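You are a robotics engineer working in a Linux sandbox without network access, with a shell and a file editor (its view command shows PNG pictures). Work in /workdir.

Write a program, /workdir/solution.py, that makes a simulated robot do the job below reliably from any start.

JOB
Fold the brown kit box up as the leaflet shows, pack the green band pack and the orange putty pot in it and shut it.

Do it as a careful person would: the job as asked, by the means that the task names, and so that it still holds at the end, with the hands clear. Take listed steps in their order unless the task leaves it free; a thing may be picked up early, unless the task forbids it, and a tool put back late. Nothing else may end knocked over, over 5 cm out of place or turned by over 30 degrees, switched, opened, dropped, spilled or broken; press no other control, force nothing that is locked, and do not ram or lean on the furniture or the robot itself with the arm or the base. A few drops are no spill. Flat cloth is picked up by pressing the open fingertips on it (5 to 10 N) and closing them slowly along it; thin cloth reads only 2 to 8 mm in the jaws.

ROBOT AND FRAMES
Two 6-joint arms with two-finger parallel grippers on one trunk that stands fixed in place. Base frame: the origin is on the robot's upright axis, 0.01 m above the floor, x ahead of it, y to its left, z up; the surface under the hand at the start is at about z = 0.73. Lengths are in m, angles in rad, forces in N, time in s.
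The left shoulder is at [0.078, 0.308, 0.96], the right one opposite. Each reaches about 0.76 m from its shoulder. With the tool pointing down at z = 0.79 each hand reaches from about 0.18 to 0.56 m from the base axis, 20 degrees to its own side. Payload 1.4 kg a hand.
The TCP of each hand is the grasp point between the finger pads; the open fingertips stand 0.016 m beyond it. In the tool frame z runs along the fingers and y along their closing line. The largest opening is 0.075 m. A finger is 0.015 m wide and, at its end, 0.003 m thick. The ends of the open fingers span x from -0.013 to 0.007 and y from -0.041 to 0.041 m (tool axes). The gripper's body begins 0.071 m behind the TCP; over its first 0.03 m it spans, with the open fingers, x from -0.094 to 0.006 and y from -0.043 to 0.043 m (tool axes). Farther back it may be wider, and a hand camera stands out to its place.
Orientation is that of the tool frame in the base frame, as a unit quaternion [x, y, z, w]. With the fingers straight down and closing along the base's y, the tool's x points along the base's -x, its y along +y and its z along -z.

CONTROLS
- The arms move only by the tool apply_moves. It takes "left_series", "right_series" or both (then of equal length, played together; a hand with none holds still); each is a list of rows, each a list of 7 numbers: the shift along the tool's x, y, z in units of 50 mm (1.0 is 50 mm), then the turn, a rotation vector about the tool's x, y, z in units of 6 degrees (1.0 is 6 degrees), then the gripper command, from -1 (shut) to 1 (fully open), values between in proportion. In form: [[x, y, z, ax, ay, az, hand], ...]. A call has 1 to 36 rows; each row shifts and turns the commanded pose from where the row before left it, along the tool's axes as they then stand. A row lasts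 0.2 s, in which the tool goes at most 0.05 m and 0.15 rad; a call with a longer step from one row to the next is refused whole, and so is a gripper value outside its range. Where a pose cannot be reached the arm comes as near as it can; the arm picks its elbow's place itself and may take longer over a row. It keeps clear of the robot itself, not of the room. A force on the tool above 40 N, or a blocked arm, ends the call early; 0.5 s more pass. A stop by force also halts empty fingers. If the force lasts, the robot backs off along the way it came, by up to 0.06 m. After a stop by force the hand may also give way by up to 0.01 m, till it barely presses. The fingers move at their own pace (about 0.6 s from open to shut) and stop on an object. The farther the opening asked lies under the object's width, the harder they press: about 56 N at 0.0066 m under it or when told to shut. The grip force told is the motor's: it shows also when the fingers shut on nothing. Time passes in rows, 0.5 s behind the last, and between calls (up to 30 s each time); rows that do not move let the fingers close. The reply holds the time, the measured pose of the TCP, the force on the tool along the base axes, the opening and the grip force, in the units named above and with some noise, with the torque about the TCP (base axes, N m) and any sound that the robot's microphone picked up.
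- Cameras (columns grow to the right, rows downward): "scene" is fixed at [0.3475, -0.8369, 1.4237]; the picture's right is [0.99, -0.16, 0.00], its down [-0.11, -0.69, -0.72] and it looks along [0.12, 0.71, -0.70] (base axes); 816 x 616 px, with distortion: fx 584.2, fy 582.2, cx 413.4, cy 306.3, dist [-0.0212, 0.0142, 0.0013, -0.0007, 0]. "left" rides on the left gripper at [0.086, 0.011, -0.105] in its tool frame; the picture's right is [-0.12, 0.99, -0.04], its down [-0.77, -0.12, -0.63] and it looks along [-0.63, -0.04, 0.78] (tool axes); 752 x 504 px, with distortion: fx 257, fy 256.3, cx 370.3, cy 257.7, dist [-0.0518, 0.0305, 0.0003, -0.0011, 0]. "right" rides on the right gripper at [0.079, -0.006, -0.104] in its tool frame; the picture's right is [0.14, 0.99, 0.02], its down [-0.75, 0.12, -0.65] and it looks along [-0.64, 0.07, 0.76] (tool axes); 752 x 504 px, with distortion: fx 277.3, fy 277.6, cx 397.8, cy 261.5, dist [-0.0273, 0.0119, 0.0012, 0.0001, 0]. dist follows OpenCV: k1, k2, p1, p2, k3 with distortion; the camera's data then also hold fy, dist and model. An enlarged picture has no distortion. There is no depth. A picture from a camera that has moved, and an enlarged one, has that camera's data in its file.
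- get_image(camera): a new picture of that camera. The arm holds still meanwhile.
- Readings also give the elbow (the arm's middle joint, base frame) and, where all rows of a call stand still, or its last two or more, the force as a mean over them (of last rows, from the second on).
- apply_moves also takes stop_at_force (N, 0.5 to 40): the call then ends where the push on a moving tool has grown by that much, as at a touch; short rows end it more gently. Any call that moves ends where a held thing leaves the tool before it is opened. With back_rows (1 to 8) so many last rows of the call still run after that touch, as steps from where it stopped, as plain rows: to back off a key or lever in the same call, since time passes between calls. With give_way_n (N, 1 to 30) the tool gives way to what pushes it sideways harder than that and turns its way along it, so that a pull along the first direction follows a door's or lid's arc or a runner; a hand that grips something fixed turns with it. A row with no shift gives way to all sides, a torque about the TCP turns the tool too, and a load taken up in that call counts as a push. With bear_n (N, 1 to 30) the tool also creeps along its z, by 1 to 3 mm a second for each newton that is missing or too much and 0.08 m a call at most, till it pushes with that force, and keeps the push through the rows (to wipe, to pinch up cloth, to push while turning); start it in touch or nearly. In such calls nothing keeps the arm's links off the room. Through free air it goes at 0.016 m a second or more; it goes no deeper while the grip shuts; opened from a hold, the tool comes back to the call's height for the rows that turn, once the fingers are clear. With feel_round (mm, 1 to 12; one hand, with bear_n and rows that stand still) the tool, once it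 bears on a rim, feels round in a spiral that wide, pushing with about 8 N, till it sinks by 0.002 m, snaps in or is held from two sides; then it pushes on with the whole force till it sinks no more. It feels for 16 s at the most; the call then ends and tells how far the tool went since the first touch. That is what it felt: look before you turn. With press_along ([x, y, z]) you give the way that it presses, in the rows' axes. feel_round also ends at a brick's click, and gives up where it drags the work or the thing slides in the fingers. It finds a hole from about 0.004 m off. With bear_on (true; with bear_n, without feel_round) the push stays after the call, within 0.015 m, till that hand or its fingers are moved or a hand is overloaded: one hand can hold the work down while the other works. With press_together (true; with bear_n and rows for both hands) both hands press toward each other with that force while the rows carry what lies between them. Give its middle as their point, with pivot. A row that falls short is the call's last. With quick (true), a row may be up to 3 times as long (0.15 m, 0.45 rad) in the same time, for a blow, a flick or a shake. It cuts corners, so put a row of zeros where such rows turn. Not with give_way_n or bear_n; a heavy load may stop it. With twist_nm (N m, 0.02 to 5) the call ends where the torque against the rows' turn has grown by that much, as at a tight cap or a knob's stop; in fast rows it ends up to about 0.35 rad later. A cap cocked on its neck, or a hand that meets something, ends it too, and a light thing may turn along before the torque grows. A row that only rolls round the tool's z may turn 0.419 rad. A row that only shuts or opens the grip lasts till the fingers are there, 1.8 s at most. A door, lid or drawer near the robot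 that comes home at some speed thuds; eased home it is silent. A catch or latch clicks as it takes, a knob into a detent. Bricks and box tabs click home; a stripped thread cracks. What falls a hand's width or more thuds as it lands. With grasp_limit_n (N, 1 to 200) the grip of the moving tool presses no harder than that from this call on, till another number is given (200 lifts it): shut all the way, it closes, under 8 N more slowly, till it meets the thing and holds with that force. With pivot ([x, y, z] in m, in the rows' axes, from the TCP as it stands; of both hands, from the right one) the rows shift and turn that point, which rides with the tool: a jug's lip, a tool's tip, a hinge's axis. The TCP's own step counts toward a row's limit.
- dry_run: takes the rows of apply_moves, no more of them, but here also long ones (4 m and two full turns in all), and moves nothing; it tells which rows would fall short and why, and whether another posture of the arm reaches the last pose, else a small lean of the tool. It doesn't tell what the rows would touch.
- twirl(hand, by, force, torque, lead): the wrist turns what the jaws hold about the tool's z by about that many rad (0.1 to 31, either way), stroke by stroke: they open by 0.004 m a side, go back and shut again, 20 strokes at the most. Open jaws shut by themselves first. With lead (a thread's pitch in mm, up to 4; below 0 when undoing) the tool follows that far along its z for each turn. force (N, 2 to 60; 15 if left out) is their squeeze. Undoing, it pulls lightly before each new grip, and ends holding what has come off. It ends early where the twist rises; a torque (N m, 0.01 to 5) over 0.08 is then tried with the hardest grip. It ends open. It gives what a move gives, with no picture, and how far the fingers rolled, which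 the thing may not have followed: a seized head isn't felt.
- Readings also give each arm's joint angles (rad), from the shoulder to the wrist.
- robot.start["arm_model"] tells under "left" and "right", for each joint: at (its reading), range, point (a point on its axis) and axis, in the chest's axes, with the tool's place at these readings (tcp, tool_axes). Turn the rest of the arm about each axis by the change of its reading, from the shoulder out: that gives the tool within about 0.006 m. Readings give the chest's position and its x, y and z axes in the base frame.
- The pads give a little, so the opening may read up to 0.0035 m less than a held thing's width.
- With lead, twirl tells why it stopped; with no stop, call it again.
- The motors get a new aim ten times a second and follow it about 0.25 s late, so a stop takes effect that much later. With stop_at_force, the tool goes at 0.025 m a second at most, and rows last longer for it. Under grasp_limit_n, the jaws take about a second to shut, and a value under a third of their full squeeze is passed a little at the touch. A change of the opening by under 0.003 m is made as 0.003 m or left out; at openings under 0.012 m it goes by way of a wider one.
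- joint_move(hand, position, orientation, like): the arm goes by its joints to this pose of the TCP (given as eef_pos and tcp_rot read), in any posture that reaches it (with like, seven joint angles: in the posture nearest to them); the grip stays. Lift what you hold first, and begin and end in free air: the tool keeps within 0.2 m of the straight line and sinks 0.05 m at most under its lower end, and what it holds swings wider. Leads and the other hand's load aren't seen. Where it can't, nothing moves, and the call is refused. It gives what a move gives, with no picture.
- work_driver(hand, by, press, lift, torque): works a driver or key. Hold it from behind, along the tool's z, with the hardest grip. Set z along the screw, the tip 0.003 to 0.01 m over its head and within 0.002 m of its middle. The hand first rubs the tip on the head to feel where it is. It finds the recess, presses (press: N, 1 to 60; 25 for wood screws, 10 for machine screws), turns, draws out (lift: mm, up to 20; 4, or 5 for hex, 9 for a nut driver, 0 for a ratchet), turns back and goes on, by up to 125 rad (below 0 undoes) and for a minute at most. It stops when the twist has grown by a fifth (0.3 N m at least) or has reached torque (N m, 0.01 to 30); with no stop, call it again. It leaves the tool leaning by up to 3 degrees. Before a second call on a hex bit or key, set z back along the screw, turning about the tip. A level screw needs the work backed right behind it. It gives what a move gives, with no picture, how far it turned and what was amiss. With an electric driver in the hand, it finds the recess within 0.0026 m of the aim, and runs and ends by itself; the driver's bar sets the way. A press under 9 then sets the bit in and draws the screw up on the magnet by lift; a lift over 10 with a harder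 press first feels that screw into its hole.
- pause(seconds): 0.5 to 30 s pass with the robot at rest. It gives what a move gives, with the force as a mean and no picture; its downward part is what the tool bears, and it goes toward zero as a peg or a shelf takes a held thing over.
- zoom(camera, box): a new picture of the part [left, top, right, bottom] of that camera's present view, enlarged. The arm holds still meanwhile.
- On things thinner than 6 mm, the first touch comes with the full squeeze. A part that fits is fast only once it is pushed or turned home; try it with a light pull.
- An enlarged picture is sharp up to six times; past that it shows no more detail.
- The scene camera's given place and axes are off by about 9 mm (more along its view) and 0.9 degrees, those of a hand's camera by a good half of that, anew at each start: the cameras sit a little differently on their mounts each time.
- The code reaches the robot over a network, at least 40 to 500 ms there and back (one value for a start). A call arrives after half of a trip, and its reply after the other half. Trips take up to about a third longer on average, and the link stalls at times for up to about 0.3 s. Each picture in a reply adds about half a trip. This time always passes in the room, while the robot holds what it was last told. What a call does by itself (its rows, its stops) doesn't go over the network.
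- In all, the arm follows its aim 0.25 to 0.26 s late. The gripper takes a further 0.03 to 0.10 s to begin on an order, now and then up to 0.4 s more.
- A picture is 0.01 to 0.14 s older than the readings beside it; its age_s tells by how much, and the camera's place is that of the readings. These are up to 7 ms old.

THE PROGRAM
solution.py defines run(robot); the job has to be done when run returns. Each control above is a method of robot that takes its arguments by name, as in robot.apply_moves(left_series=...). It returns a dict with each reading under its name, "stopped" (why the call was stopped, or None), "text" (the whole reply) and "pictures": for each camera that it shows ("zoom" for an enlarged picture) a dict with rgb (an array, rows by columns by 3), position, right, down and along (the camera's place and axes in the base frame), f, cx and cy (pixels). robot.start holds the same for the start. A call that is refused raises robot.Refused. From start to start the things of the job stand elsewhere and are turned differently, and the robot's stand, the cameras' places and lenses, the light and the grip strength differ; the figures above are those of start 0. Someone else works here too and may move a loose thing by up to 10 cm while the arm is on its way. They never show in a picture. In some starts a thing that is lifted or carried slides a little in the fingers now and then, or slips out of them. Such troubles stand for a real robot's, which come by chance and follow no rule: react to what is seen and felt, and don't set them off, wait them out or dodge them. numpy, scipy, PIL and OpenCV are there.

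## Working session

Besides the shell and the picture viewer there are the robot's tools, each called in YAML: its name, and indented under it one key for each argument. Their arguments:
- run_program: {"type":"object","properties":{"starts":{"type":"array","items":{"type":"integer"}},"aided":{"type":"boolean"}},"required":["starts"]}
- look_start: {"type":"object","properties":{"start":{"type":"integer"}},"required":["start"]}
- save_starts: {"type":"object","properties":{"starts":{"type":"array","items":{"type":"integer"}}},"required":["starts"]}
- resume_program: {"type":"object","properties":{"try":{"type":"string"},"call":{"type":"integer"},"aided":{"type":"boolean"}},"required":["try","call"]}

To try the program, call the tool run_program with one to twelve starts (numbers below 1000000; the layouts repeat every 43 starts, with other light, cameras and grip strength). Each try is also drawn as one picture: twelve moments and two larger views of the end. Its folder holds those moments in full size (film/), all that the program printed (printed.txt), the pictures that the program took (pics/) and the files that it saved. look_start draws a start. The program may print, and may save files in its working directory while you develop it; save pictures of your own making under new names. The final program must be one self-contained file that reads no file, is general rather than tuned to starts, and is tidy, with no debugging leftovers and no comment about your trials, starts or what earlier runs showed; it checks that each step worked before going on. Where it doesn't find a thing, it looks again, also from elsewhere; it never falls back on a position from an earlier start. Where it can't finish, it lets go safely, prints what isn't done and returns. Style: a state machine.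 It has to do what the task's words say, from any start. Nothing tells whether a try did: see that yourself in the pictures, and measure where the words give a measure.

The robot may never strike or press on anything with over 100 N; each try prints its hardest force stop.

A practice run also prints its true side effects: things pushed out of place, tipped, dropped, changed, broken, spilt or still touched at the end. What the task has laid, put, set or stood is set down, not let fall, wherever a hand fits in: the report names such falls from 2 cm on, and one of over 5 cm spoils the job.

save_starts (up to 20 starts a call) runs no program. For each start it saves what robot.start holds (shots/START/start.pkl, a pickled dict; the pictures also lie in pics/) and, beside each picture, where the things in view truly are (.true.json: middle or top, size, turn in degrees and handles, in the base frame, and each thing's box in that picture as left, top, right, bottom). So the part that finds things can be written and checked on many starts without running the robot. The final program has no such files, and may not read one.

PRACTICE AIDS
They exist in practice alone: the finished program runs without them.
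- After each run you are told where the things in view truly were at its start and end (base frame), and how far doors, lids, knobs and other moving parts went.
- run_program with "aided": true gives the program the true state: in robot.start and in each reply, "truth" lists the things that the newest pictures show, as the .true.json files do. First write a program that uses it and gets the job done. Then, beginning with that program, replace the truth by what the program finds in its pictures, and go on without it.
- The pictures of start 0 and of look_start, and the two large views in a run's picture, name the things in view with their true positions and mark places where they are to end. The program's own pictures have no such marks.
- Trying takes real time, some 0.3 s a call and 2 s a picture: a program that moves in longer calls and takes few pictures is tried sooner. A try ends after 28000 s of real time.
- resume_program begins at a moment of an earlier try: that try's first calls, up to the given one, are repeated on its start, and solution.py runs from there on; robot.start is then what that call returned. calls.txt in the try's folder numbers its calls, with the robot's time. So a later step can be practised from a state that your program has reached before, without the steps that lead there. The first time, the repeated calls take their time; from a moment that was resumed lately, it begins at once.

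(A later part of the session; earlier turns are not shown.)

```bash
cd /workdir && cat src/f_rig.py && cat src/c_belief.py
```

```text
# ----------------------------------------------------------------------------
# Moving and looking
# ----------------------------------------------------------------------------

OPEN, SHUT = 0.075, 0.0
GUARD = 22
OTHER = {"left": "right", "right": "left"}


class Rig:
    """Drives the robot in true base-frame poses, and keeps the belief up to date."""

    def __init__(self, robot):
        self.robot = robot
        self.reply = robot.start
        self.belief = Belief(robot.start)
        self.scene = View("scene", robot.start["pictures"]["scene"])
        self.command = {hand: self.read(hand) for hand in HANDS}
        self.opening = {hand: self.gap(hand) for hand in HANDS}
        self.adrift = set()
        self.heard = ""
        self.locked = ()
        self.obstacles = {}
        self.hold = None
        self.expected = {}

    def call(self, control, **arguments):
        reply = getattr(self.robot, control)(**arguments)
        if "left_eef_pos" in reply:
            self.reply = reply
            self.heard += reply["text"].lower()
        return reply

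    def read(self, hand):
        return frame(Rotation.from_quat(self.reply[hand + "_tcp_rot"]).as_matrix(),
                     self.reply[hand + "_eef_pos"])

    def gap(self, hand):
        return self.reply[hand + "_finger_gap"]

    def pose(self, hand):
        return self.belief.true_pose(hand, self.read(hand))

    def aim(self, hand):
        return self.belief.true_pose(hand, self.command[hand])

    def lag(self, hand):
        """How far the fingertips are from where they are told to be."""
        return apply(self.read(hand), TIP) - apply(self.command[hand], TIP)

    def rows(self, goals, step):
        """Cuts goals into rows: the goal's number, and for each hand its read pose and opening."""
        now, rows = {hand: (self.command[hand], self.opening[hand]) for hand in goals[0]}, []
        for number, goal in enumerate(goals):
            ends, count = dict(now), 1
            for hand, end in goal.items():
                pose, opening = now[hand]
                if np.isscalar(end):
                    now[hand] = ends[hand] = pose, end
                    continue
                end, wanted = end if isinstance(end, tuple) else (end, opening)
                ends[hand] = within_reach(hand, self.belief.read_pose(hand, end)), wanted
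                way = inverse(pose) @ ends[hand][0]
                turn = np.linalg.norm(rotvec(way[:3, :3])) / min(0.145, 12 * step)
                count = max(count, int(max(np.linalg.norm(way[:3, 3]) / step, turn,
                                           abs(wanted - opening) / step)) + 1)
            for share in np.arange(1, count + 1) / count:
                rows.append((number, {hand: (blend(pose, ends[hand][0], share), opening + (ends[hand][1] - opening) * share)
                                      for hand, (pose, opening) in now.items()}))
            now = ends
        return rows

    def move_together(self, goals, step=0.045, **options):
        """Takes the hands through goals; each gives a hand a pose, an opening, or both."""
        rows = self.rows(goals, step)
        for first in range(0, len(rows), 36):
            series = {hand + "_series": [] for hand in goals[0]}
            for _, row in rows[first:first + 36]:
                for hand, (pose, opening) in row.items():
                    way = inverse(self.command[hand]) @ pose
                    series[hand + "_series"].append([float(v) for v in (
                        *(way[:3, 3] / 0.05), *(np.degrees(rotvec(way[:3, :3])) / 6),
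                        np.clip(2 * opening / OPEN - 1, -1, 1))])
                    self.command[hand], self.opening[hand] = pose, opening
            reply = self.call("apply_moves", **series, **options)
            if reply["stopped"] or "out of reach" in reply["text"]:
                for hand in HANDS if reply["stopped"] else goals[0]:
                    self.command[hand] = self.read(hand)
                    self.adrift.add(hand)
                released = re.search(r"row (\d+).*left the tool", reply["text"])
                if not released:
                    raise Trouble("a move was cut short")
                number, row = rows[:first + int(released[1])][-1]
                self.opening.update({hand: opening for hand, (_, opening) in row.items()})
                self.move_together(goals[number:], step, **options)
                return

    def move(self, hand, path, step=0.045, **options):
        self.move_together([{hand: goal} for goal in path], step, **options)

    @property
    def table(self):
        return self.belief.box[2, 3] - HALF_CARD

    def space(self, hand, touching=(), alone=False, box=None):
        """The space for an arm: beside the other one as it stands, or alone."""
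        other = OTHER[hand]
        pieces = [(block(*PLATFORM), 10 * MM),
                  *((piece, (-1, 0) if name[0] in touching else 0) for name, piece in self.obstacles.items())]
        if not alone:
            pieces += zip(arm_parts(other, self.pose(other), self.gap(other)), 2 * PADDING)
        offsets = solve_joints(hand, self.read(hand))[0] - solve_joints(hand, self.pose(hand))[0]
        return Space(hand, offsets, self.belief.box if box is None else box, self.belief.angles, pieces, touching)

    def travel(self, hand, goal, gap):
        route = self.space(hand).route(self.aim(hand), goal, gap)
        self.opening[hand] = gap
        self.move(hand, route, grasp_limit_n=200)
        self.anchor(hand)

    def anchor(self, hand):
        """A stop leaves the commanded pose only roughly known; a move by the joints, in free air, sets it anew."""
        if hand in self.adrift:
            pose = self.command[hand]
            with contextlib.suppress(self.robot.Refused):
                if not self.call("joint_move", hand=hand, position=pose[:3, 3].tolist(),
                                 orientation=Rotation.from_matrix(pose[:3, :3]).as_quat().tolist(),
                                 like=list(self.reply[hand + "_joint angles"]))["stopped"]:
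                    self.adrift.remove(hand)

    def park(self, hand):
        goal = forward(hand, PARKED[hand])
        if np.abs(self.aim(hand) - goal).max() > 0.02:
            self.travel(hand, goal, self.opening[hand])

    def settle(self, hand, pose, step=0.015):
        """Goes to a pose in free air and makes up for the arm's lag; gives the amount made up."""
        self.move(hand, [pose], step, stop_at_force=GUARD)
        trim = -0.7 * np.clip(self.lag(hand), -4 * MM, 4 * MM)
        self.move(hand, [shifted(pose, trim)], step)
        return trim

    def bearing(self, hand):
        return self.reply[hand + "_ft_force"][2]

    def land(self, hand, pose):
        """Lowers the fingertips at this pose till they touch; gives the command that just takes them there."""
        trim = self.settle(hand, shifted(pose, 6 * MM * Z)) * [1, 1, 0]
        free = np.clip(self.lag(hand)[2], 2 * MM, 5 * MM)
        for depth in np.arange(1, 19, 1.7) * MM:
            self.move(hand, [shifted(pose, trim - depth * Z)], 0.004)
            lag = self.lag(hand)[2]
            if self.bearing(hand) > (6 if lag > 3 * MM else 8) or lag > free + 6 * MM:
                self.where(hand)
                return shifted(pose, trim + (apply(self.pose(hand), TIP) - apply(pose, TIP)) * Z)
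        raise Trouble("the fingertips met nothing")

    def felt_height(self, hand, tip, height):
        """Takes in that this point of the tool touches at this height in the box's frame."""
        point = apply(self.pose(hand), tip)
        slopes = np.r_[Z, np.cross(point, Z)] @ self.belief.tool_slopes(hand, self.read(hand))
        slopes[self.belief.part["box"]] -= np.r_[Z, np.cross(point - self.belief.box[:3, 3], Z)]
        miss = height - apply(inverse(self.belief.box), point)[2] - 0.07 * MM * self.bearing(hand)
        log('felt', round(miss * 1000, 1))
        if abs(miss) > 7 * MM:
            raise Trouble("the fingertips came down on something else")
        self.belief.measure(slopes, miss, 0.4 * MM)

    def picture(self, name):
        """A hand camera's picture, or the scene camera's enlarged round the box; arms masked."""
        if name == "scene":
            frames = panel_frames(self.belief.angles)
            corners = np.vstack([apply(frames[n], panel.outline) for n, panel in PANELS.items()])
            camera = self.belief.camera(self.scene)[0]
            pixels = self.scene.pixels(apply(inverse(camera) @ self.belief.box, corners))
            low = np.clip(pixels.min(0) - 35, 0, self.scene.size - 60)
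            high = np.clip(pixels.max(0) + 35, 60, self.scene.size)
            reply = self.call("zoom", camera=name, box=[int(v) for v in (*low, *high)])
            view = View(name, reply["pictures"]["zoom"])
        else:
            view = View(name, self.call("get_image", camera=name)["pictures"][name])
        self.mask_robot(view)
        return view

    def mask_robot(self, view):
        parts = [block(*PLATFORM)]
        for hand in HANDS:
            links, own = self.belief.links(hand, self.read(hand)), hand_parts(self.gap(hand))
            parts += [apply(self.pose(hand), p) for p in (own[:-2] if hand == view.name else own)]
            parts += [apply(links[index], p) for index, p in LINK_PARTS]
        to_camera = inverse(self.belief.camera(view)[0])
        view.hide([apply(to_camera, part) for part in parts])

    def overview(self):
        view = View("scene", self.call("get_image", camera="scene")["pictures"]["scene"])
        self.mask_robot(view)
        return view

    def look(self, *names):
        """Brings the belief up to date, with the folds that the last stroke is expected to have left."""
        self.take_in([self.picture(name) for name in names], self.expected)

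    def take_in(self, views, folds, upset=False):
        """Fits the box to these views; where it is not as believed, searches the table and the creases' angles."""
        best = search_folds(self.belief, views, folds)
        if best.share < 0.6:
            moved = copy.deepcopy(self.belief)
            locate_box(moved, [*views, self.overview()], np.arange(-48, 49, 3))
            best = max(best, search_folds(moved, views, folds), key=lambda fit: fit.score)
        if best.share < 0.6 or upset:
            best = search_knocks(best, views, [name for name in HINGES if name not in self.locked])
        _, share, found = best
        report(self.belief, views, folds, share, found)
        if share < 0.45:
            raise Unseen("the box does not look as expected")
        self.belief.mean, self.belief.cov, self.expected = found.mean, found.cov, {}


# ----------------------------------------------------------------------------
# What the robot believes: errors of arms and cameras, the box's place and its folds
# ----------------------------------------------------------------------------

def twist(values):
    return frame(rodrigues(values[3:]), values[:3])


def twist_columns(rot, point):
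    """Base-frame twists of unit shifts along, and turns about, the axes rot through point."""
    out = np.zeros((6, 6))
    out[:3, :3] = out[3:, 3:] = rot
    out[:3, 3:] = np.cross(point, rot.T).T
    return out


class Belief:
    """One Gaussian over all that is not read exactly."""

    def __init__(self, start):
        links = np.tile([0.001] * 3 + [0.005] * 3, (6, 1))
        links[:, 3:] += JOINT_AXES * np.array([0.012, 0.035, 0.04, 0.04, 0.02, 0.05])[:, None]
        links[0, :3] = 0.002
        spreads = {"box": [0.1, 0.1, 0.015, 0.001, 0.001, 1.0],
                   "angles": [0.3] * len(HINGES),
                   "scene": [0.006, 0.006, 0.015, 0.012, 0.012, 0.012]}
        self.mount = {}
        for hand in HANDS:
            spreads[hand + " links"] = links.ravel()
            spreads[hand + " sag"] = [1e-5, 0.002, 0.004, 0.008, 0.008, 1e-5]
            spreads[hand + " gain"] = [0.008, 0.012, 0.015, 0.012, 0.012, 0.008]
            spreads[hand] = [0.004, 0.004, 0.009, 0.008, 0.008, 0.008]
            model = start["arm_model"][hand]
            tool = frame(nearest_rotation(model["tool_axes"]), start[hand + "_eef_pos"])
            self.mount[hand] = inverse(tool) @ View(hand, start["pictures"][hand]).read
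        self.part, at = {}, 0
        for name, values in spreads.items():
            self.part[name] = np.arange(at, at + len(values))
            at += len(values)
        self.mean = np.r_[0.4, -0.15, 0.737, np.zeros(at - 3)]
        self.cov = np.diag(np.concatenate(list(spreads.values())) ** 2)

    def values(self, name):
        return self.mean[self.part[name]]

    @property
    def box(self):
        x, y, z, roll, pitch, yaw = self.values("box")
        return frame(rodrigues([roll, pitch, 0]) @ rodrigues(yaw * Z), (x, y, z))

    @property
    def yaw(self):
        return np.degrees(self.values("box")[5])

    @property
    def stand(self):
        return np.array([*self.values("box")[:2], self.yaw])

    def box_at(self, stand):
        return frame(spin(Z, stand[2]), (*stand[:2], self.values("box")[2]))

    @property
    def angles(self):
        return dict(zip(HINGES, self.values("angles")))

    def index(self, hinge):
        return self.part["angles"][HINGES.index(hinge)]

    def doubt(self, hinge):
        return np.sqrt(self.cov[self.index(hinge), self.index(hinge)])

    def forget(self, index, value, spread):
        self.mean[index] = value
        self.cov[index, :] = self.cov[:, index] = 0
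        self.cov[index, index] = spread ** 2

    def expect(self, hinge, degrees, spread):
        self.forget(self.index(hinge), degrees, spread)

    def expect_box(self, x, y, yaw, spread, turn):
        self.forget(0, x, spread)
        self.forget(1, y, spread)
        self.forget(5, np.radians(yaw), np.radians(turn))

    def loosen_box(self, spread, turn):
        self.expect_box(*self.box[:2, 3], self.yaw, spread, turn)

    def links(self, hand, read):
        """The true link frames when the tool is read at this pose."""
        joints = solve_joints(hand, read)[0]
        joints = (joints + self.values(hand + " sag") * weight_torques(hand, joints)
                  + self.values(hand + " gain") * (joints - JOINT_USUAL))
        errors = self.values(hand + " links").reshape(6, 6)
        out, pose = [], frame(None, SHOULDER[hand])
        for point, axis, angle, error in zip(JOINT_POINTS, JOINT_AXES, joints, errors):
            rot = rodrigues(error[3:]) @ rodrigues(axis * angle)
            pose = pose @ frame(rot, point + error[:3] - rot @ point)
            out.append(pose)
        return out

    def true_pose(self, hand, read):
        solved = forward(hand, solve_joints(hand, read)[0])
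        return self.links(hand, read)[-1] @ TOOL_AT_ZERO @ inverse(solved) @ read

    def read_pose(self, hand, true):
        """The reading at which the tool truly has this pose."""
        read = true
        for _ in range(3):
            read = read @ inverse(self.true_pose(hand, read)) @ true
        return read

    def tool_slopes(self, hand, read):
        """The tool's base-frame twist per unit of each unknown."""
        slopes = np.zeros((6, len(self.mean)))
        columns = [twist_columns(link[:3, :3], apply(link, point))
                   for link, point in zip(self.links(hand, read), JOINT_POINTS)]
        slopes[:, self.part[hand + " links"]] = np.hstack(columns)
        about_axes = np.array([c[:, 3:] @ a for c, a in zip(columns, JOINT_AXES)]).T
        joints = solve_joints(hand, read)[0]
        slopes[:, self.part[hand + " sag"]] = about_axes * weight_torques(hand, joints)
        slopes[:, self.part[hand + " gain"]] = about_axes * (joints - JOINT_USUAL)
        return slopes

    def camera(self, view):
        """A view's true camera pose, and its base-frame twist per unit of each unknown."""
        if view.name == "scene":
            pose, slopes = view.read, np.zeros((6, len(self.mean)))
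        else:
            read = view.read @ inverse(self.mount[view.name])
            pose = self.true_pose(view.name, read) @ self.mount[view.name]
            slopes = self.tool_slopes(view.name, read)
        pose = pose @ twist(self.values(view.name))
        slopes[:, self.part[view.name]] = twist_columns(pose[:3, :3], pose[:3, 3])
        return pose, slopes

    def measure(self, slopes, misses, noise):
        slopes = np.atleast_2d(slopes)
        spread = slopes @ self.cov @ slopes.T + np.eye(len(slopes)) * noise ** 2
        gain = self.cov @ slopes.T @ np.linalg.inv(spread)
        self.mean = self.mean + gain @ np.atleast_1d(misses)
        self.cov = self.cov - gain @ spread @ gain.T


# ----------------------------------------------------------------------------
# Pictures
# ----------------------------------------------------------------------------

def nearest_rotation(axes):
    left, _, right = np.linalg.svd(np.array(axes, float).T)
    return left @ right


class View:
    """A picture with its camera's data."""

    def __init__(self, name, picture):
        self.name = name
        self.rgb = np.asarray(picture["rgb"])
        self.size = np.array(self.rgb.shape[1::-1])
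        self.read = frame(nearest_rotation([picture[k] for k in ("right", "down", "along")]),
                          picture["position"])
        self.focal = np.array([picture["f"], picture.get("fy", picture["f"])])
        self.centre = np.array([picture["cx"], picture["cy"]])
        self.dist = np.array(picture.get("dist", np.zeros(5)), float)
        self.smooth = cv2.GaussianBlur(self.rgb.astype(np.float32), (0, 0), 0.8) + 8
        self.hidden = np.zeros(self.rgb.shape[:2], np.uint8)

    def contrast(self):
        """The steepness of the brightness, beyond what grain and soft shading give round about."""
        grey = np.log(self.smooth.mean(2) + 10)
        steep = np.hypot(*np.gradient(grey))
        usual = cv2.medianBlur(np.minimum(steep * 2000, 255).astype(np.uint8), 21) / np.float32(2000)
        return cv2.GaussianBlur(steep, (0, 0), 0.7) / (2 * usual + 0.012)

    def pixels(self, points):
        """Pixels of points given in the camera's frame."""
        xy = np.clip(points[..., :2] / np.maximum(points[..., 2:], 1e-3), -50, 50)
        x, y = xy[..., 0], xy[..., 1]
        r2 = np.minimum(x * x + y * y, 4.0)
        k1, k2, p1, p2, k3 = self.dist
        gain = 1 + r2 * (k1 + r2 * (k2 + r2 * k3))
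        bent = np.stack([x * gain + 2 * p1 * x * y + p2 * (r2 + 2 * x * x),
                         y * gain + p1 * (r2 + 2 * y * y) + 2 * p2 * x * y], -1)
        return bent * self.focal + self.centre

    def inside(self, pixels, border=3):
        return ((pixels > border) & (pixels < self.size - 1 - border)).all(-1)

    def hide(self, parts):
        """Marks the pixels covered by convex parts, given in the camera's frame."""
        for part in parts:
            shares = np.linspace(0, 1, 5)[:, None, None, None]
            points = (part[:, None] * shares + part[None] * (1 - shares)).reshape(-1, 3)
            points = points[points[:, 2] > 0.02]
            if len(points) > 3:
                hull = cv2.convexHull(self.pixels(points).astype(np.int32))
                cv2.fillConvexPoly(self.hidden, hull, 1)
        self.hidden = cv2.dilate(self.hidden, np.ones((9, 9), np.uint8))


def sample(image, pixels):
    flat = np.clip(pixels.reshape(-1, pixels.shape[-2], 2), -9, 9999).astype(np.float32)
    values = cv2.remap(image, flat, None, cv2.INTER_LINEAR, borderMode=cv2.BORDER_REPLICATE)
    return values.reshape(pixels.shape[:-1] + image.shape[2:])


def find_fingertips(belief, hand, views):
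    """Corrects a hand camera's mount by where it sees its own open fingertips."""
    view = views[0]
    grey = np.median([v.smooth[..., :2].mean(2) / np.percentile(v.smooth[..., :2], 70)
                      for v in views], 0).astype(np.float32)
    corners = np.array([[6.3, -39, 15.4], [6.3, 39, 15.4]]) * MM

    def project(points, change=np.zeros(6)):
        mount = belief.mount[hand] @ twist(belief.values(hand) + change)
        return view.pixels(apply(inverse(mount), points))

    found = []
    for corner in corners:
        at = project(corner)
        up = unit(at - project(corner - 0.01 * Z + np.sign(corner[1]) * 0.001 * Y))
        across = np.array([-up[1], up[0]])
        steps = np.arange(-45, 45, 0.25)
        patch = sample(grey, at - steps[:, None, None] * up + steps[None, :, None] * across)
        limit = (np.percentile(patch[-100:], 8) + np.percentile(patch[:100], 30)) / 2
        labels = cv2.connectedComponents((patch < limit).astype(np.uint8))[1]
        counts = np.bincount(labels[-20:].ravel())[1:]
        if not counts.any():
            return False
        rows, columns = np.nonzero(labels == 1 + counts.argmax())
        top = rows.min()
        if top == 0:
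            return False
        found.append(at - steps[top] * up + steps[columns[rows < top + 8]].mean() * across)
    prior = belief.mean.copy(), belief.cov.copy()
    for _ in range(3):
        slopes = np.zeros((4, len(belief.mean)))
        slopes[:, belief.part[hand]] = np.array(
            [(project(corners, d * 1e-5) - project(corners)).ravel() * 1e5 for d in np.eye(6)]).T
        misses = (np.array(found) - project(corners)).ravel() + slopes @ (belief.mean - prior[0])
        belief.mean, belief.cov = prior
        belief.measure(slopes, misses, 0.5)
    return True
```

```bash
cd /workdir && cat src/d_fit.py && cat exp/harness.py && cat exp/job.py && cat L
```

```text
# ----------------------------------------------------------------------------
# Fitting the folded box to pictures
# ----------------------------------------------------------------------------

def edge_samples():
    """Points along the panels' edges: panel, place, outward normal, and which hinge it is."""
    rows = []
    for number, (name, panel) in enumerate(PANELS.items()):
        for a, b in zip(panel.outline, np.roll(panel.outline, -1, 0)):
            count = int(np.linalg.norm(b - a) / (4 * MM))
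            normal = np.cross(unit(b - a), Z)
            if count < 3 or (name != "floor" and normal @ panel.outward < -0.999):
                continue
            hinges = [i for i, child in enumerate(PANELS.values())
                      if child.parent == name and normal @ child.outward > 0.999]
            for share in (np.arange(count) + 0.5) / count:
                point = a + (b - a) * share
                if name == "inner" and normal[1] > 0.9 and 33 * MM < abs(point[0]) < 66 * MM:
                    point = point + 3 * MM * Y
                rows.append((number, point, normal, hinges[0] if hinges else 0))
    for x in np.r_[-65:-33:2.5, 35:67:2.5]:
        rows.append((0, np.array([x, 74.3, 0]) * MM, Y, -1))
    return [np.array(column) for column in zip(*rows)]


EDGE_PANEL, EDGE_POINT, EDGE_NORMAL, EDGE_HINGE = edge_samples()


def carried_by():
    """Which hinges (columns) move which panel (rows)."""
    table = np.zeros((len(PANELS), len(HINGES)))
    for row, name in enumerate(PANELS):
        while name != "floor":
            table[row, HINGES.index(name)] = 1
            name = PANELS[name].parent
    return table


CARRIED = carried_by()


def card_depths(frames, rays, margin):
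    """For each panel and ray from the camera: at which multiple of the ray it is hit, or inf."""
    depths = np.full((len(frames), len(rays)), np.inf)
    for number, (pose, panel) in enumerate(zip(frames, PANELS.values())):
        eye, local = inverse(pose)[:3, 3], rays @ pose[:3, :3]
        normals = np.cross(unit(np.roll(panel.outline, -1, 0) - panel.outline), Z)
        limits = np.r_[(normals * panel.outline).sum(1) + margin, HALF_CARD, HALF_CARD]
        normals = np.vstack([normals, Z, -Z])
        rate = local @ normals.T + 1e-12
        reach = (limits - normals @ eye) / rate
        enter = np.where(rate < 0, reach, 0).max(1)
        hit = enter < np.where(rate > 0, reach, np.inf).min(1)
        depths[number, hit] = enter[hit]
    return depths


class Sketch:
    """The edges of the box that a view should show."""

    def __init__(self, view, box_in_camera, angles):
        self.frames = np.array([box_in_camera @ f for f in panel_frames(angles).values()])
        rot = self.frames[EDGE_PANEL, :3, :3]
        points = np.einsum("nij,nj->ni", rot, EDGE_POINT) + self.frames[EDGE_PANEL, :3, 3]
        outward, face = np.einsum("nij,nj->ni", rot, EDGE_NORMAL), rot[:, :, 2]
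        along = np.cross(face, outward)
        side = unit(np.cross(along, points))
        side *= np.sign((side * outward).sum(1) + 1e-12)[:, None]
        cut, slot = EDGE_HINGE == 0, EDGE_HINGE < 0
        lift = (side * face).sum(1)
        offset = np.where(cut[:, None], face * np.sign(lift)[:, None], side) * HALF_CARD
        scale = view.focal[0] / np.maximum(points[:, 2], 0.01)
        own = np.arange(len(PANELS))[:, None]
        own = (own == EDGE_PANEL) | ((own == EDGE_HINGE) & (EDGE_HINGE > 0))
        covered = np.where(own, np.inf, card_depths(self.frames, points, MM)).min(0)
        covered = (1 - covered) * np.linalg.norm(points, axis=1) > 3 * MM
        beyond = points + offset + side * (3 / scale + MM)[:, None]
        free = np.isinf(card_depths(self.frames, beyond, 0).min(0))
        free &= np.isinf(card_depths(self.frames, beyond + side * 3 * MM, 0).min(0))
        towards = -face * np.sign((face * points).sum(1))[:, None] * HALF_CARD
        child = self.frames[np.maximum(EDGE_HINGE, 0), :3, 2]
        corner = (face + child) / np.maximum(1 + (face * child).sum(1), 0.7)[:, None]
        inner = (face * points).sum(1) < 0
        both = inner == ((child * points).sum(1) < 0)
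        crease = np.where(inner[:, None], corner, -unit(corner)) * HALF_CARD
        offset = np.where(((EDGE_HINGE > 0) & both)[:, None], crease, offset)
        offset = np.where(slot[:, None], towards, offset)
        points = points + offset
        pixels = view.pixels(points)
        tangent = view.pixels(points + along * MM) - pixels
        normal = unit(tangent[:, ::-1] * [1, -1])
        normal *= np.sign(((view.pixels(points + side * MM) - pixels) * normal).sum(1))[:, None]
        other = np.where(slot[:, None], points + outward * 2.2 * MM, points - 2 * offset)
        width = np.abs(((view.pixels(other) - pixels) * normal).sum(1))
        bend = np.abs(np.r_[0, list(angles.values())])[np.maximum(EDGE_HINGE, 0)]
        keep = ~covered & (points[:, 2] > 0.03) & view.inside(pixels, 5)
        keep &= (np.abs(points[:, :2]).max(1) < 1.7 * points[:, 2]) & (cut | slot | (bend > 30))
        keep &= sample(view.hidden, pixels) == 0
        self.points, self.pixels, self.normal = points[keep], pixels[keep], normal[keep]
        self.panel, self.free, self.slot = EDGE_PANEL[keep], (free & ~slot)[keep], slot[keep]
        self.crease = (EDGE_HINGE > 0)[keep]
        self.width = np.where(slot | (cut & ((outward * points).sum(1) < 0)), width, 0)[keep]
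        self.scale = scale[keep]
        self.weight = np.minimum(np.linalg.norm(tangent, axis=1)[keep], 1.0)


def edge_strength(view, sketch, reach):
    """How much the picture looks like each sketched edge, at steps of a pixel across it."""
    steps = np.arange(-reach, reach + 1)[None, :, None]

    def across(image, shift):
        shift = np.reshape(shift, (-1, 1, 1))
        return sample(image, sketch.pixels[:, None] + sketch.normal[:, None] * (steps + shift))

    within, before, after, beyond = (across(view.smooth, shift) for shift in (-3 - sketch.width, -1, 1, 3))
    cooler = np.log(within[..., 0] / within[..., 2] * beyond[..., 2] / beyond[..., 0])
    rise = (after - before)[..., 2] / beyond[..., 2] * (beyond[..., 2] > 1.1 * within[..., 2])
    contrast = np.mean([across(view.contrast, -share * sketch.width) for share in (0, 0.5, 1)], 0)
    contrast = 0.5 * np.tanh(np.maximum(contrast - 0.5, 0))
    on_dark = 0.5 * contrast * (beyond[..., 2] < within[..., 2])
    return np.where(sketch.free[:, None], np.maximum(3 * rise, on_dark) * (cooler > 0.15), contrast * (np.abs(cooler) < 0.2))


def fit_box(belief, views, rounds=8):
    """Updates the belief from pictures; gives the found and the sketched lengths of outline and of inner edges."""
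    size = len(belief.mean)
    play = np.tile([0.0004] * 3 + [0.003] * 3, len(views))
    prior = np.r_[belief.mean, np.zeros(len(play))]
    cov = np.zeros((len(prior),) * 2)
    cov[:size, :size], cov[size:, size:] = belief.cov, np.diag(play ** 2)
    scales = np.sqrt(np.diag(cov))
    stiffness = np.linalg.inv(cov / np.outer(scales, scales)) / np.outer(scales, scales)
    state = prior.copy()
    for turn in range(rounds):
        parts, lengths = [], np.zeros((2, 2))
        for number, view in enumerate(views):
            own = size + 6 * number + np.arange(6)
            camera, camera_slopes = belief.camera(view)
            camera = camera @ twist(state[own])
            sketch = Sketch(view, inverse(camera) @ belief.box, belief.angles)
            if len(sketch.points) < 10:
                continue
            pull = np.stack([((view.pixels(sketch.points + d * 1e-5) - sketch.pixels)
                              * sketch.normal).sum(1) * 1e5 for d in np.eye(3)], 1) @ camera[:3, :3].T
            wrench = np.c_[pull, np.cross(apply(camera, sketch.points), pull)]
            slopes = np.zeros((len(pull), len(state)))
            slopes[:, :size] = -wrench @ camera_slopes
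            slopes[:, own] = -wrench @ twist_columns(camera[:3, :3], camera[:3, 3])
            slopes[:, belief.part["box"]] = wrench @ twist_columns(np.eye(3), belief.box[:3, 3])
            hinges = np.array([twist_columns(f[:3, :3], apply(f, PANELS[n].hinge))[:, 3:] @ PANELS[n].axis
                               for n, f in zip(HINGES, camera @ sketch.frames[1:])]).T
            slopes[:, belief.part["angles"]] = np.radians(wrench @ hinges) * CARRIED[sketch.panel]
            spread = np.sqrt(((slopes @ cov) * slopes).sum(1))
            spread = np.minimum(spread, 20) * 0.55 ** turn + 0.4 + 0.3 * MM * sketch.scale
            reach = int(min(2.5 * spread.max(), 50)) + 2
            strength = edge_strength(view, sketch, reach)
            steps = np.arange(-reach, reach + 1)
            liked = strength * np.exp(-0.5 * (steps / (2 * spread[:, None] + 1)) ** 2)
            peak = (strength[:, 1:-1] >= strength[:, :-2]) & (strength[:, 1:-1] >= strength[:, 2:])
            best, rows = (liked[:, 1:-1] * peak).argmax(1) + 1, np.arange(len(pull))
            low, top, high = (strength[rows, best + k] for k in (-1, 0, 1))
            miss = steps[best] + np.clip((low - high) / np.minimum(2 * (low - 2 * top + high), -1e-6), -1, 1)
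            noise = (1.0 + 0.9 * MM * sketch.scale) * np.where(sketch.free, 1, 1.5 + sketch.crease)
            trust = np.clip((top - 0.1) / 0.3, 0, 1) * sketch.weight / noise ** 2
            parts.append((slopes, miss, trust, spread))
            met = (top > 0.15) & (np.abs(miss) < 1 + MM * sketch.scale)
            lengths += [[sketch.weight[kind & met].sum(), sketch.weight[kind].sum()] for kind in (sketch.free, ~sketch.free)]
            view.debug = sketch, miss, top, met
        if not parts:
            return lengths
        slopes, miss, trust, spread = (np.concatenate(p) for p in zip(*parts))
        change = np.zeros(len(state))
        for slack in (3, 2, 1.4):
            weight = trust / (1 + ((miss - slopes @ change) / (slack * spread)) ** 2) ** 2
            normal = stiffness + slopes.T @ (slopes * weight[:, None])
            change = np.linalg.solve(normal, slopes.T @ (weight * miss) + stiffness @ (prior - state))
        state = state + change
        belief.mean = state[:size].copy()
    posterior = np.linalg.inv(normal * np.outer(scales, scales)) * np.outer(scales, scales)
    belief.cov = (posterior + posterior.T)[:size, :size] / 2
    return lengths


def guesses(before, folds):
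    """Angles to be tried, with their unlikeliness: all mixtures of listed angles, or shares of the expected folds."""
    if any(isinstance(angles, tuple) for angles in folds.values()):
        return [(dict(zip(folds, angles)), 0) for angles in itertools.product(*folds.values())]
    change = sum(abs(angle - before[name]) for name, angle in folds.items())
    return [({name: before[name] + share * (angle - before[name]) for name, angle in folds.items()}, 2 * abs(share - 1))
            for share in (np.linspace(0, 1.4, int(change / 9) + 3) if folds else [1])]


# How well a belief matches pictures, and the share of the box's edges that was found in them.
Fit = collections.namedtuple("Fit", "score share belief")


def search_folds(belief, views, folds):
    """The best fit of the box for several guesses of how far the expected folds have come."""
    fits = []
    for angles, unlikeliness in guesses(belief.angles, folds):
        guess = copy.deepcopy(belief)
        for name, angle in angles.items():
            guess.expect(name, angle, 7)
        found, sketched = fit_box(guess, views).T
        score = (2 * found - sketched) @ (2, 1) - unlikeliness
        fits.append(Fit(score, found @ (2, 1) / (sketched @ (2, 1) + 20), guess))
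    best = max(fits, key=lambda fit: fit.score)
    for score, _, rival in fits:
        for name in folds:
            if score > best.score - 5 and abs(rival.angles[name] - best.belief.angles[name]) > 10:
                best.belief.expect(name, best.belief.angles[name], 10)
    return best


def search_knocks(best, views, hinges):
    """Improves a fit where one of these hinges, or what carries it, is folded and may have been knocked."""
    for name in hinges:
        angles = best.belief.angles
        if max(angles[name], angles.get(PANELS[name].parent, 0)) > 5:
            knocked = search_folds(best.belief, views, {name: tuple(angles[name] + np.array([-14, 0, 14]))})
            if knocked.score > best.score + 4:
                best = knocked
    return best


import pickle, os, time, traceback, copy, base64
np.set_printoptions(precision=1,suppress=True,linewidth=200)
VERB=1;SHOW=None
_log=open('log.txt','w');_N=[0];_T={}
def log(*a): print(f'#{_N[0]}',*a,file=_log,flush=True)
_NAMES={'right side':'near','left side':'far','back wall':'back','front wall':'front','wall top':'rim','inner wall':'inner','lid':'lid','lid flap':'flap','right lid wing':'near wing','left lid wing':'far wing','right back ear':'near back ear','left back ear':'far back ear','right front ear':'near front ear','left front ear':'far front ear','brown kit box':'B'}
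def _short(n): return ''.join(w[0] for w in n.split()) if ' ' in n else n
_S={}
def _new(n,v):
    if abs(_S.get(n,0)-v)>2: _S[n]=v;return True
def _truth(r):
    T={}
    for t in r.get('truth') or []:
        n=t['name'].replace('brown kit box ','');T[_NAMES.get(n,n)]=t
    return T
_call=Rig.call
def call(self,control,**a):
    r=_call(self,control,**a);_N[0]+=1
    if control in('get_image','zoom'): _T.update(_truth(r))
    elif control!='dry_run':
        ex=[l for l in r['text'].split('\n') if not l.startswith(('stops so','left_','right_','time_s','chest','left joints','right joints'))]
        if ex or r['stopped']: log('TEXT',r['stopped'],ex)
    return r
Rig.call=call
def where(self,*hands):
    Bi=inverse(self.belief.box)
    for h in hands: log(f't{self.reply["time_s"]}',h,'tip',apply(Bi@self.pose(h),TIP)*1000,'lag',Bi[:3,:3]@self.lag(h)*1000,'F',Bi[:3,:3]@self.reply[h+'_ft_force'],'gap',round(self.gap(h)*1000,1),self.reply[h+'_gripper_force'],'tilt',np.degrees((Bi@self.pose(h))[:2,2]*-1))
Rig.where=where
def _vget(self):
    d={k:v for k,v in self.__dict__.items() if k not in('smooth','debug','rgb','hidden','contrast')}
    d['jpg']=cv2.imencode('.jpg',self.rgb,[cv2.IMWRITE_JPEG_QUALITY,96,cv2.IMWRITE_JPEG_SAMPLING_FACTOR,cv2.IMWRITE_JPEG_SAMPLING_FACTOR_444])[1];d['hid']=cv2.imencode('.png',self.hidden)[1];return d
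def _vset(d):
    v=View.__new__(View);d=dict(d);v.rgb=cv2.imdecode(d.pop('jpg'),1);v.hidden=cv2.imdecode(d.pop('hid'),0);v.__dict__.update(d);v.smooth=cv2.GaussianBlur(v.rgb.astype(np.float32),(0,0),0.8)+8;return v
def report(belief,views,folds,share,found):
    pickle.dump(dict(belief=copy.deepcopy(belief.__dict__),views=[_vget(v) for v in views],truth=dict(_T),folds=folds),open(f'fit{_N[0]:03d}.pkl','wb'))
    A=found.angles
    s=' '.join(f"{_short(n)}={A[n]:.0f}"+(f"~{found.doubt(n):.0f}" if found.doubt(n)>3 else '')+(f"/{_T[n]['now']:.0f}" if n in _T else '') for n in HINGES if n in folds or n in _T and abs(A[n]-_T[n]['now'])>4)
    b=_T.get('B')
    log('fit',''.join(v.name[0] for v in views),f'{share:.2f}',(found.box[:2,3]*1000).round(0),f'{found.yaw:.0f}',*(['d',((found.box[:3,3]-b['centre'])*1000).round(0),round((found.yaw-b['yaw'])%360-180),f"tilt{b['tilt']}" if b['tilt'] else ''] if b else []),s,*_moved())
    _T.clear()
def _moved():
    t=_T.get('blue shorts')
    if t:
        c=np.array(t['centre'][:2])*1000;_S.setdefault('sh0',c)
        if np.abs(c-_S.setdefault('sh',c)).max()>4: _S['sh']=c;yield f"SHORTS {c-_S['sh0']}"
def report_item(item,pose,share):
    t=_T.get(item.name)
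    if pose is not None: log('item',item.name[:5],round(share,2),(pose[:3,3]*1000).round(),round(bearing_of(pose[:3,0])),*([np.array(t['centre'])*1000,t['yaw'],t.get('tilt')] if t else []))
def checkpoint(g,state):
    g.state=state and state.__name__;g.__dict__.pop('survey',0);save(g,g.state)
    if g.state==globals().get('UNTIL',0): raise SystemExit
class _P(pickle.Pickler):
    def persistent_id(s,o):
        if o is _ROBOT[0]: return ('robot',)
        if isinstance(o,View): return ('view',_vget(o))
        if isinstance(o,type) and globals().get(o.__name__) is o and o.__module__==__name__: return ('cls',o.__name__)
class _U(pickle.Unpickler):
    def persistent_load(s,p): return _ROBOT[0] if p[0]=='robot' else _vset(p[1]) if p[0]=='view' else globals()[p[1]]
_ROBOT=[None]
def save(obj,tag=''):
    with open(f'ck{_N[0]:03d}.pkl','wb') as f: _P(f).dump((obj,_N[0]))
    log('CK',tag,f't{obj.reply["time_s"]:.0f}')
def restore(robot,path):
    _ROBOT[0]=robot;obj,_N[0]=_U(open('/workdir/runs/'+path,'rb')).load();return obj
def run(robot):
    _ROBOT[0]=robot
    try: main(robot)
    except SystemExit: pass
    except Exception: log(traceback.format_exc())
def main(robot):
    if 'FAKE' in globals() or not CK: g=Job(robot)
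    else:
        g=restore(robot,CK);g.call('pause',seconds=.5);g.survey=getattr(g,g.state)
    g.run()
def ang(g,*cams):
    if not VERB: return
    for c in cams: g.call('get_image',camera=c)
    s=' '.join(f"{_short(n)}={_T[n]['now']:.1f}" for n in HINGES if n in _T and _new(n,_T[n]['now']));_T.clear();log(f't{g.reply["time_s"]}',s)
def fine(g,cam,*names):
    g.call('get_image',camera=cam);log('A',*(f"{_short(n)}={_T[n]['now']:.0f}" for n in names or FRONT+('near','far') if n in _T));_T.clear()
_REH=[0];_ri=Rehearsal.__init__
def _rinit(*a):
    _REH[0]=1
    try: _ri(*a)
    finally: _REH[0]=0
Rehearsal.__init__=_rinit
def log_team(teams):
    if not _REH[0] or 'FAKE' in globals() and teams and teams[0].room<0: log('rehearsed' if _REH[0] else 'roomiest', *(teams and (round(teams[0].room * 1000, 1), round(teams[0].cost * 1000), *teams[0].plans, *[why(o) for o in teams[0].options if teams[0].room < 0])))
def why(o):
    out=[]
    for k,(sp,pose,gap,an,*c) in enumerate(o.family[2](o.plan)):
        r=sp.rooms(pose,gap,an).min();i,j=np.unravel_index(sp.last.argmin(),sp.last.shape);q,m=sp.reach(pose);m=m.min();mc=min([sp.reach(x)[1].min()+.004 for x in c]+[1])
        if min(r,mc)<.003: out.append(f"{k}:{min(r,mc)*1000:.0f} "+('cmd' if mc<r else f'q{np.degrees(q).round()}' if m<=r else f"p{i}-{(list(PANELS)+list('P0123456789abcdefghijklmnopqrstuvwxyz'*9))[j]}" if sp.last.min()<=r else 'table'))
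    return out
VERB=0
#!/usr/bin/env python3
"""compact log: ./L [rundir-prefix] [from-call] [to-call]"""
import sys,glob,re
a=sys.argv[1:];V='-v' in a;a=[x for x in a if x!='-v']
if a and ':' in a[0]: a[0]=a[0].replace(':','_start')
d=sorted(glob.glob('/workdir/runs/'+(a[0] if a and a[0]!='.' else '')+('' if a and '_' in a[0] else '*')))[-1]
lo=int(a[1]) if len(a)>1 else 0;hi=int(a[2]) if len(a)>2 else 1e9
out=[];n=0
for l in open(d+'/log.txt').read().split('\n'):
    m=re.match(r'#(\d+) (.*)',l)
    if m: n=int(m[1])
    if not lo<=n<=hi or not V and (' tip ' in l or ' drive ' in l or ' stand ' in l and float(l.split()[-2])>0) or 'Peer' in l or re.search(r' felt -?[01]\.',l) or re.match(r'\s*[~^]+$',l) or l.startswith('    '): continue
    l=re.sub(r'\s+',' ',l).replace('[ ','[').replace(' ]',']').replace('. ',' ').replace('.]',']')
    if not V: l=re.sub(r' Hold .*|planned | x \[.*?\]','',l)
    if m and m[2].startswith('CK') and out: out[-1]+=' CK'+(m[1] if not out[-1].startswith('#'+m[1]+' ') else '')
    elif m and re.match(r't[\d.]+ ?(\w+=|$)',m[2]) and out: out[-1]+=' '+' '.join(m[2].split()[1:])
    elif m and m[2].startswith('drive') and out and ' drive' in out[-1]: out[-1]+=' |'+m[2][5:]
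    elif l.startswith(' File'): out[-1]+=' >'+l.split(' in ')[-1]+':'+l.split('line ')[1].split(',')[0]
    else: out.append(l[:260])
if not V:
    def dull(l):
        m=re.match(r'#\d+ fit \w+ ([\d.]+) \S+ \S+ \S+( d \S+ \S+ \S+ \S+)? *$',l);return m and float(m[1])>.6
    out=[re.sub(r' \[\d+ -?\d+\] -?\d+ d',' d',l) for l in out if not dull(l)]
print(d);print('\n'.join(out))
```

```bash
cd /workdir && grep -n -A14 -E "^def (pressing|tip_pose|attitude|lowest_tip|hand_parts)" src/a_geom.py | cut -d- -f2- | head -110; cat tmp/cl.py; python3 tmp/cl.py 081; cat exp/fakehooks.py
```

```text
105:def attitude(yaw, lean_to=0.0, lean=0.0):
    """Fingers down and turned by yaw, then the hand leant towards the heading lean_to."""
    return spin(heading(lean_to + 90), lean) @ spin(Z, yaw) @ DOWN


110:def tip_pose(point, rot, tip=TIP):
    return frame(rot, np.asarray(point, float) - rot @ tip)


114:def lowest_tip(rot, y=0.0):
    """The point across a fingertip's flat end that meets the table first."""
    return np.array([0.0015 - 0.0055 * np.clip(rot[2, 0] * 20, -1, 1), y, TIP[2]])


def link_frames(hand, joints):
    out, pose = [], frame(None, SHOULDER[hand])
    for terms, angle in zip(JOINT_PIVOTS, joints):
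        pose = pose @ turned(terms, angle)
        out.append(pose)
    return np.array(out)


def joint_lines(links):
    """A point on each joint's axis, and its direction."""
-
167:def hand_parts(gap):
    """Convex pieces of a hand in its tool frame: the fingers from their tips, body and camera."""
    levels = [(16, -4, 3), (-9, -27, 7.5), (-33, -50, 17), (-54, -92, 22), (-63, -92, 22)]
    parts = [np.vstack([block((back, 7), (0, sign * thick), (z,)) * MM + sign * gap / 2 * Y
                        for z, back, thick in pair])
             for pair in zip(levels, levels[1:]) for sign in (-1, 1)]
    parts.append(block((-94, 7), (-45, 45), (-63, -88)) * MM)
    for first in (0, 45):
        parts.append(np.array([heading(a) * 30 + (-44, 0, z)
                               for a in range(first, 360, 90) for z in (-88, -195)]) * MM)
    parts.append(block((-20, 80), (-12, 12), (-112, -126)) * MM)
    parts.append(np.array([(x, y, z) for y in (-22, 22) for x, z in
                           ((70, -116), (91, -95), (112, -116), (91, -137))]) * MM)
    return np.array(parts)

-
212:def pressing(hand, pose, force, point=TIP):
    """The command under which the soft arm, held at this pose, pushes with this force."""
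    joints = solve_joints(hand, pose)[0]
    links = link_frames(hand, joints)
    points, axes = joint_lines(links)
    torques = cross(axes, apply(pose, point) - points) @ force
    return forward(hand, joints + torques / JOINT_STIFFNESS) @ inverse(links[-1] @ TOOL_AT_ZERO) @ pose
import sys,re,glob
for r in sys.argv[1:]:
  for d in sorted(glob.glob('/workdir/runs/'+r.replace(':','_start')+('' if ':' in r else '_*'))):
    L=open(d+'/log.txt').read().split('\n');out=[];on=0
    for i,l in enumerate(L):
        m=re.search(r' A front=(\d+) rim=(\d+) inner=(\d+)( near)?',l)
        if m and m[4] and int(m[3])>108 and ' tip ' in L[i-1] and not on: on=1;out.append('\n'+d[14:]+' '+l.split()[0]+' pinch gap '+re.search(r'gap (\S+ \S+)',L[i-1])[1]+' '+re.search(r'tip (\[.*?\])',L[i-1])[1]);n=0
        if not on: continue
        if m: out.append(f'{m[2]}/{m[3]}={sum(map(int,m.groups()[:3]))}');n+=1
        elif ' tip ' in l and n<3:
            v=[np for np in re.findall(r'\[(.*?)\]',l)];f=lambda s:','.join(f'{float(x):.0f}' for x in s.split())
            out.append(f"\n   {l.split()[2][0]} tip {f(v[0])} lag {f(v[1])} F {f(v[2])} t {f(v[3])}")
        elif ' fit ' in l: out.append('d'+re.search(r' d (\[.*?\] \S+)',l+' d [] 0')[1])
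        if 'click' in l or 'TROUBLE' in l: out.append('CLICK' if 'TEXT' in l else 'FAIL');on=0
    print(re.sub(' +',' ',' '.join(out)),end='')

081_start1 #359 pinch gap 16.3 10.7 [10.8 75.2 29.6] 50/113=253 d[-4. 6. -2.] -1 d[-4. 5. -2.] -1 
 r tip -18,59,6 lag 3,2,5 F -2,-1,6 t -23,-36 
 r tip -24,72,-0 lag 27,27,34 F -3,-6,24 t -22,-35 d[-11. -5. 2.] 0 60/120=270 
 l tip 1,87,42 lag 33,-59,30 F 1,-0,32 t -13,5 
 r tip -19,72,-0 lag 27,28,34 F -1,-5,20 t -22,-35 65/115=270 73/108=271 79/102=271 CLICK
081_start12 #347 pinch gap 9.7 17.8 [ 2.5 78.5 30.5] 54/122=266 d[ 3. 1. -5.] -2 d[ 3. 1. -6.] -2 
 r tip -25,62,4 lag 2,4,6 F 0,-2,8 t -19,-36 
 r tip -30,72,-0 lag 24,32,35 F 1,-1,15 t -19,-34 d[ 3. -10. -2.] -1 59/120=269 
 l tip 3,85,44 lag 37,-56,30 F 4,-2,32 t -11,9 
 r tip -30,72,-1 lag 24,31,34 F 1,-0,14 t -19,-34 72/108=270 CLICK
081_start13 #311 pinch gap 12.8 11.7 [ 9.6 76.6 31.7] 46/122=258 d[ 0. 6. -7.] 0 
 r tip -12,61,4 lag 2,3,9 F -2,-3,5 t -29,-34 
 r tip -25,69,-3 lag 34,26,37 F -1,-2,18 t -28,-32 d[ 4. 5. -0.] 1 58/120=268 
 l tip 46,80,47 lag -1,-17,22 F -0,-1,28 t 13,16 
 r tip -28,65,-3 lag 33,26,36 F 0,-1,16 t -28,-32 68/112=270 71/96=256 67/85=240 59/71=217 FAIL
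081_start2 #379 pinch gap 16.3 12.5 [22.2 74. 30.5] 42/116=248 d[0. 0. 1.] -2 d[ 1. -1. 2.] -1 
 r tip -37,61,4 lag -0,1,3 F -2,-2,7 t -17,-40 
 r tip -42,73,-0 lag 17,29,34 F -1,-4,21 t -16,-39 d[ 5. -7. 2.] -1 57/121=268 
 l tip -20,86,42 lag 26,-55,30 F -1,0,29 t -6,11 
 r tip -42,71,-0 lag 17,29,34 F -1,-3,18 t -16,-39 69/110=269 69/109=268 70/108=268 70/107=267 FAIL
081_start4 #424 pinch gap 10.1 14.4 [16.2 76.2 31.4] 54/122=266 d[ 3. 7. -5.] 0 FAIL
081_start6 #333 pinch gap 15.4 11.9 [21.4 72.8 33.5] 50/116=256 d[-5. 6. -3.] 1 d[-5. 6. -3.] 1 
 r tip -23,61,5 lag 3,2,4 F -3,-2,7 t -20,-38 
 r tip -30,72,-1 lag 20,24,32 F 0,-4,18 t -20,-37 d[-9. -3. 2.] 1 60/120=270 
 l tip -29,87,43 lag 12,-52,30 F 2,-0,32 t -5,6 
 r tip -25,69,-1 lag 20,25,31 F 1,-1,18 t -19,-37 67/113=270 CLICK
081_start7 #395 pinch gap 10.2 10.2 [25.2 78.8 28.3] 54/122=266 d[-6. 4. -2.] 1 
 r tip -16,66,4 lag -1,2,4 F -2,-2,10 t -10,-30 
 r tip -20,72,2 lag 16,25,24 F 0,1,12 t -10,-29 d[-3. 5. -1.] 0 d[-2. 5. -1.] 1 59/120=269 CLICK
081_start8 #429 pinch gap 17.2 13.6 [14.3 75.5 32.9] 39/115=244 d[-1. 4. 5.] 1 
 r tip -41,63,2 lag -2,4,5 F -0,-3,8 t -13,-41 
 r tip -44,75,-0 lag -0,26,26 F -2,-4,20 t -12,-40 d[-2. -3. 5.] 0 d[-2. -3. 5.] 0 48/122=260 
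 l tip -36,87,42 lag -13,-39,28 F -1,2,29 t 2,3 
 r tip -38,69,-0 lag -1,26,26 F -1,-3,18 t -11,-40 70/103=263 72/101=262 72/100=261 73/99=261 FAIL
081_start9 #366 pinch gap 9.5 20.3 [32.1 75.6 29. ] 55/122=267 d[-6. -5. -5.] -1 d[-6. -4. -5.] -1 
 r tip -13,60,5 lag 2,2,6 F -3,-2,8 t -25,-32 
 r tip -23,72,-1 lag 27,27,34 F 1,-1,18 t -24,-31 d[-13. -6. -1.] -1 d[-14. -6. -1.] -1 58/119=267 
 l tip 4,123,19 lag 3,-2,3 F 1,2,1 t -9,6 
 r tip -14,65,-1 lag 27,28,33 F 1,-3,18 t -24,-32 58/119=267 32/67=149 32/67=141 32/67=142 FAILimport glob
_gap=Rig.gap
Rig.gap=lambda s,h:max(_gap(s,h),.0045,getattr(s,'_w',{}).get(h,0))
def _take_in(s,views,folds,u=0):
    for n,a in folds.items(): s.belief.expect(n,90 if folds.get('lid')==85 else a,1)
    for n in HINGES: s.belief.expect(n,s.belief.angles[n],1)
    s.expected={}
Rig.take_in=_take_in;fine=ang=lambda *a:0
def _survey(s):
    T=_truth(s.robot.start);g=restore(s.robot,sorted(glob.glob(f'/workdir/runs/071_start{START}/ck0[012]*'))[0][14:]);s.belief=g.belief
    s.map=TableMap(g.belief,g.views) if hasattr(g,'views') else g.map;s.obstacles=dict(s.map.pieces)
    for it in s.items: t=T[it.name];it.pose=frame(spin(Z,t['yaw']),(*t['centre'][:2],s.table+.01));s.sight(it,[0])
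    for h in HANDS: s.park(h)
    if os.environ.get('PACK'):
        dx,dy,dt=eval(os.environ['PACK'])
        for it in s.items: it.pose=shifted(it.pose,np.array([dx,dy,0])*MM)@frame(spin(Z,dt));s.sight(it,[0])
        s.locked=tuple(ROLLED)
        for n in HINGES: s.belief.expect(n,{'back':42,'lid':22,'flap':68,'far wing':97,'near wing':97}.get(n,90),1)
        s.belief.expect_box(*[x for x,_ in zip(s.stands(LID_PLACE),'a')][0],MM,1)
        return s.pack
    s.covered=getattr(s.map,"covered",[]) if START in(1,7) else []
    if START in(1,7): s.covered=apply(s.belief.box,[(x*MM,y*MM,0) for x in range(-10,30,4) for y in range(-336,-316,4)])
    return s.sides
_survey.__doc__='s';Job.survey=_survey
def _find(it,b,m,v): return it.pose,1
cloth_on_flap=lambda *a:[];Item.find=_find;report_item=lambda *a:0;Packer.check_grip=lambda s:0
_tk=Packer.take;_sd=Packer.set_down;_dr=Packer.nudge
def _take(s,t):
    it=t.item;s._w=dict.fromkeys(HANDS,it.size[1])
    try: _tk(s,t)
    finally: s._w={s.taken.hand:it.size[1]} if s.taken else {}
def _set(s,*a): s._w={};_sd(s,*a)
def _nudge(s,n):
    _dr(s,n);n.item.pose=n.item.pose@frame(None,n.aside*Y)
Packer.take=_take;Packer.set_down=_set;Packer.nudge=_nudge
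_bd=Hands.bear_down
def _b(s,*a): _bd(s,*a);s.heard='click'
Hands.bear_down=_b
```

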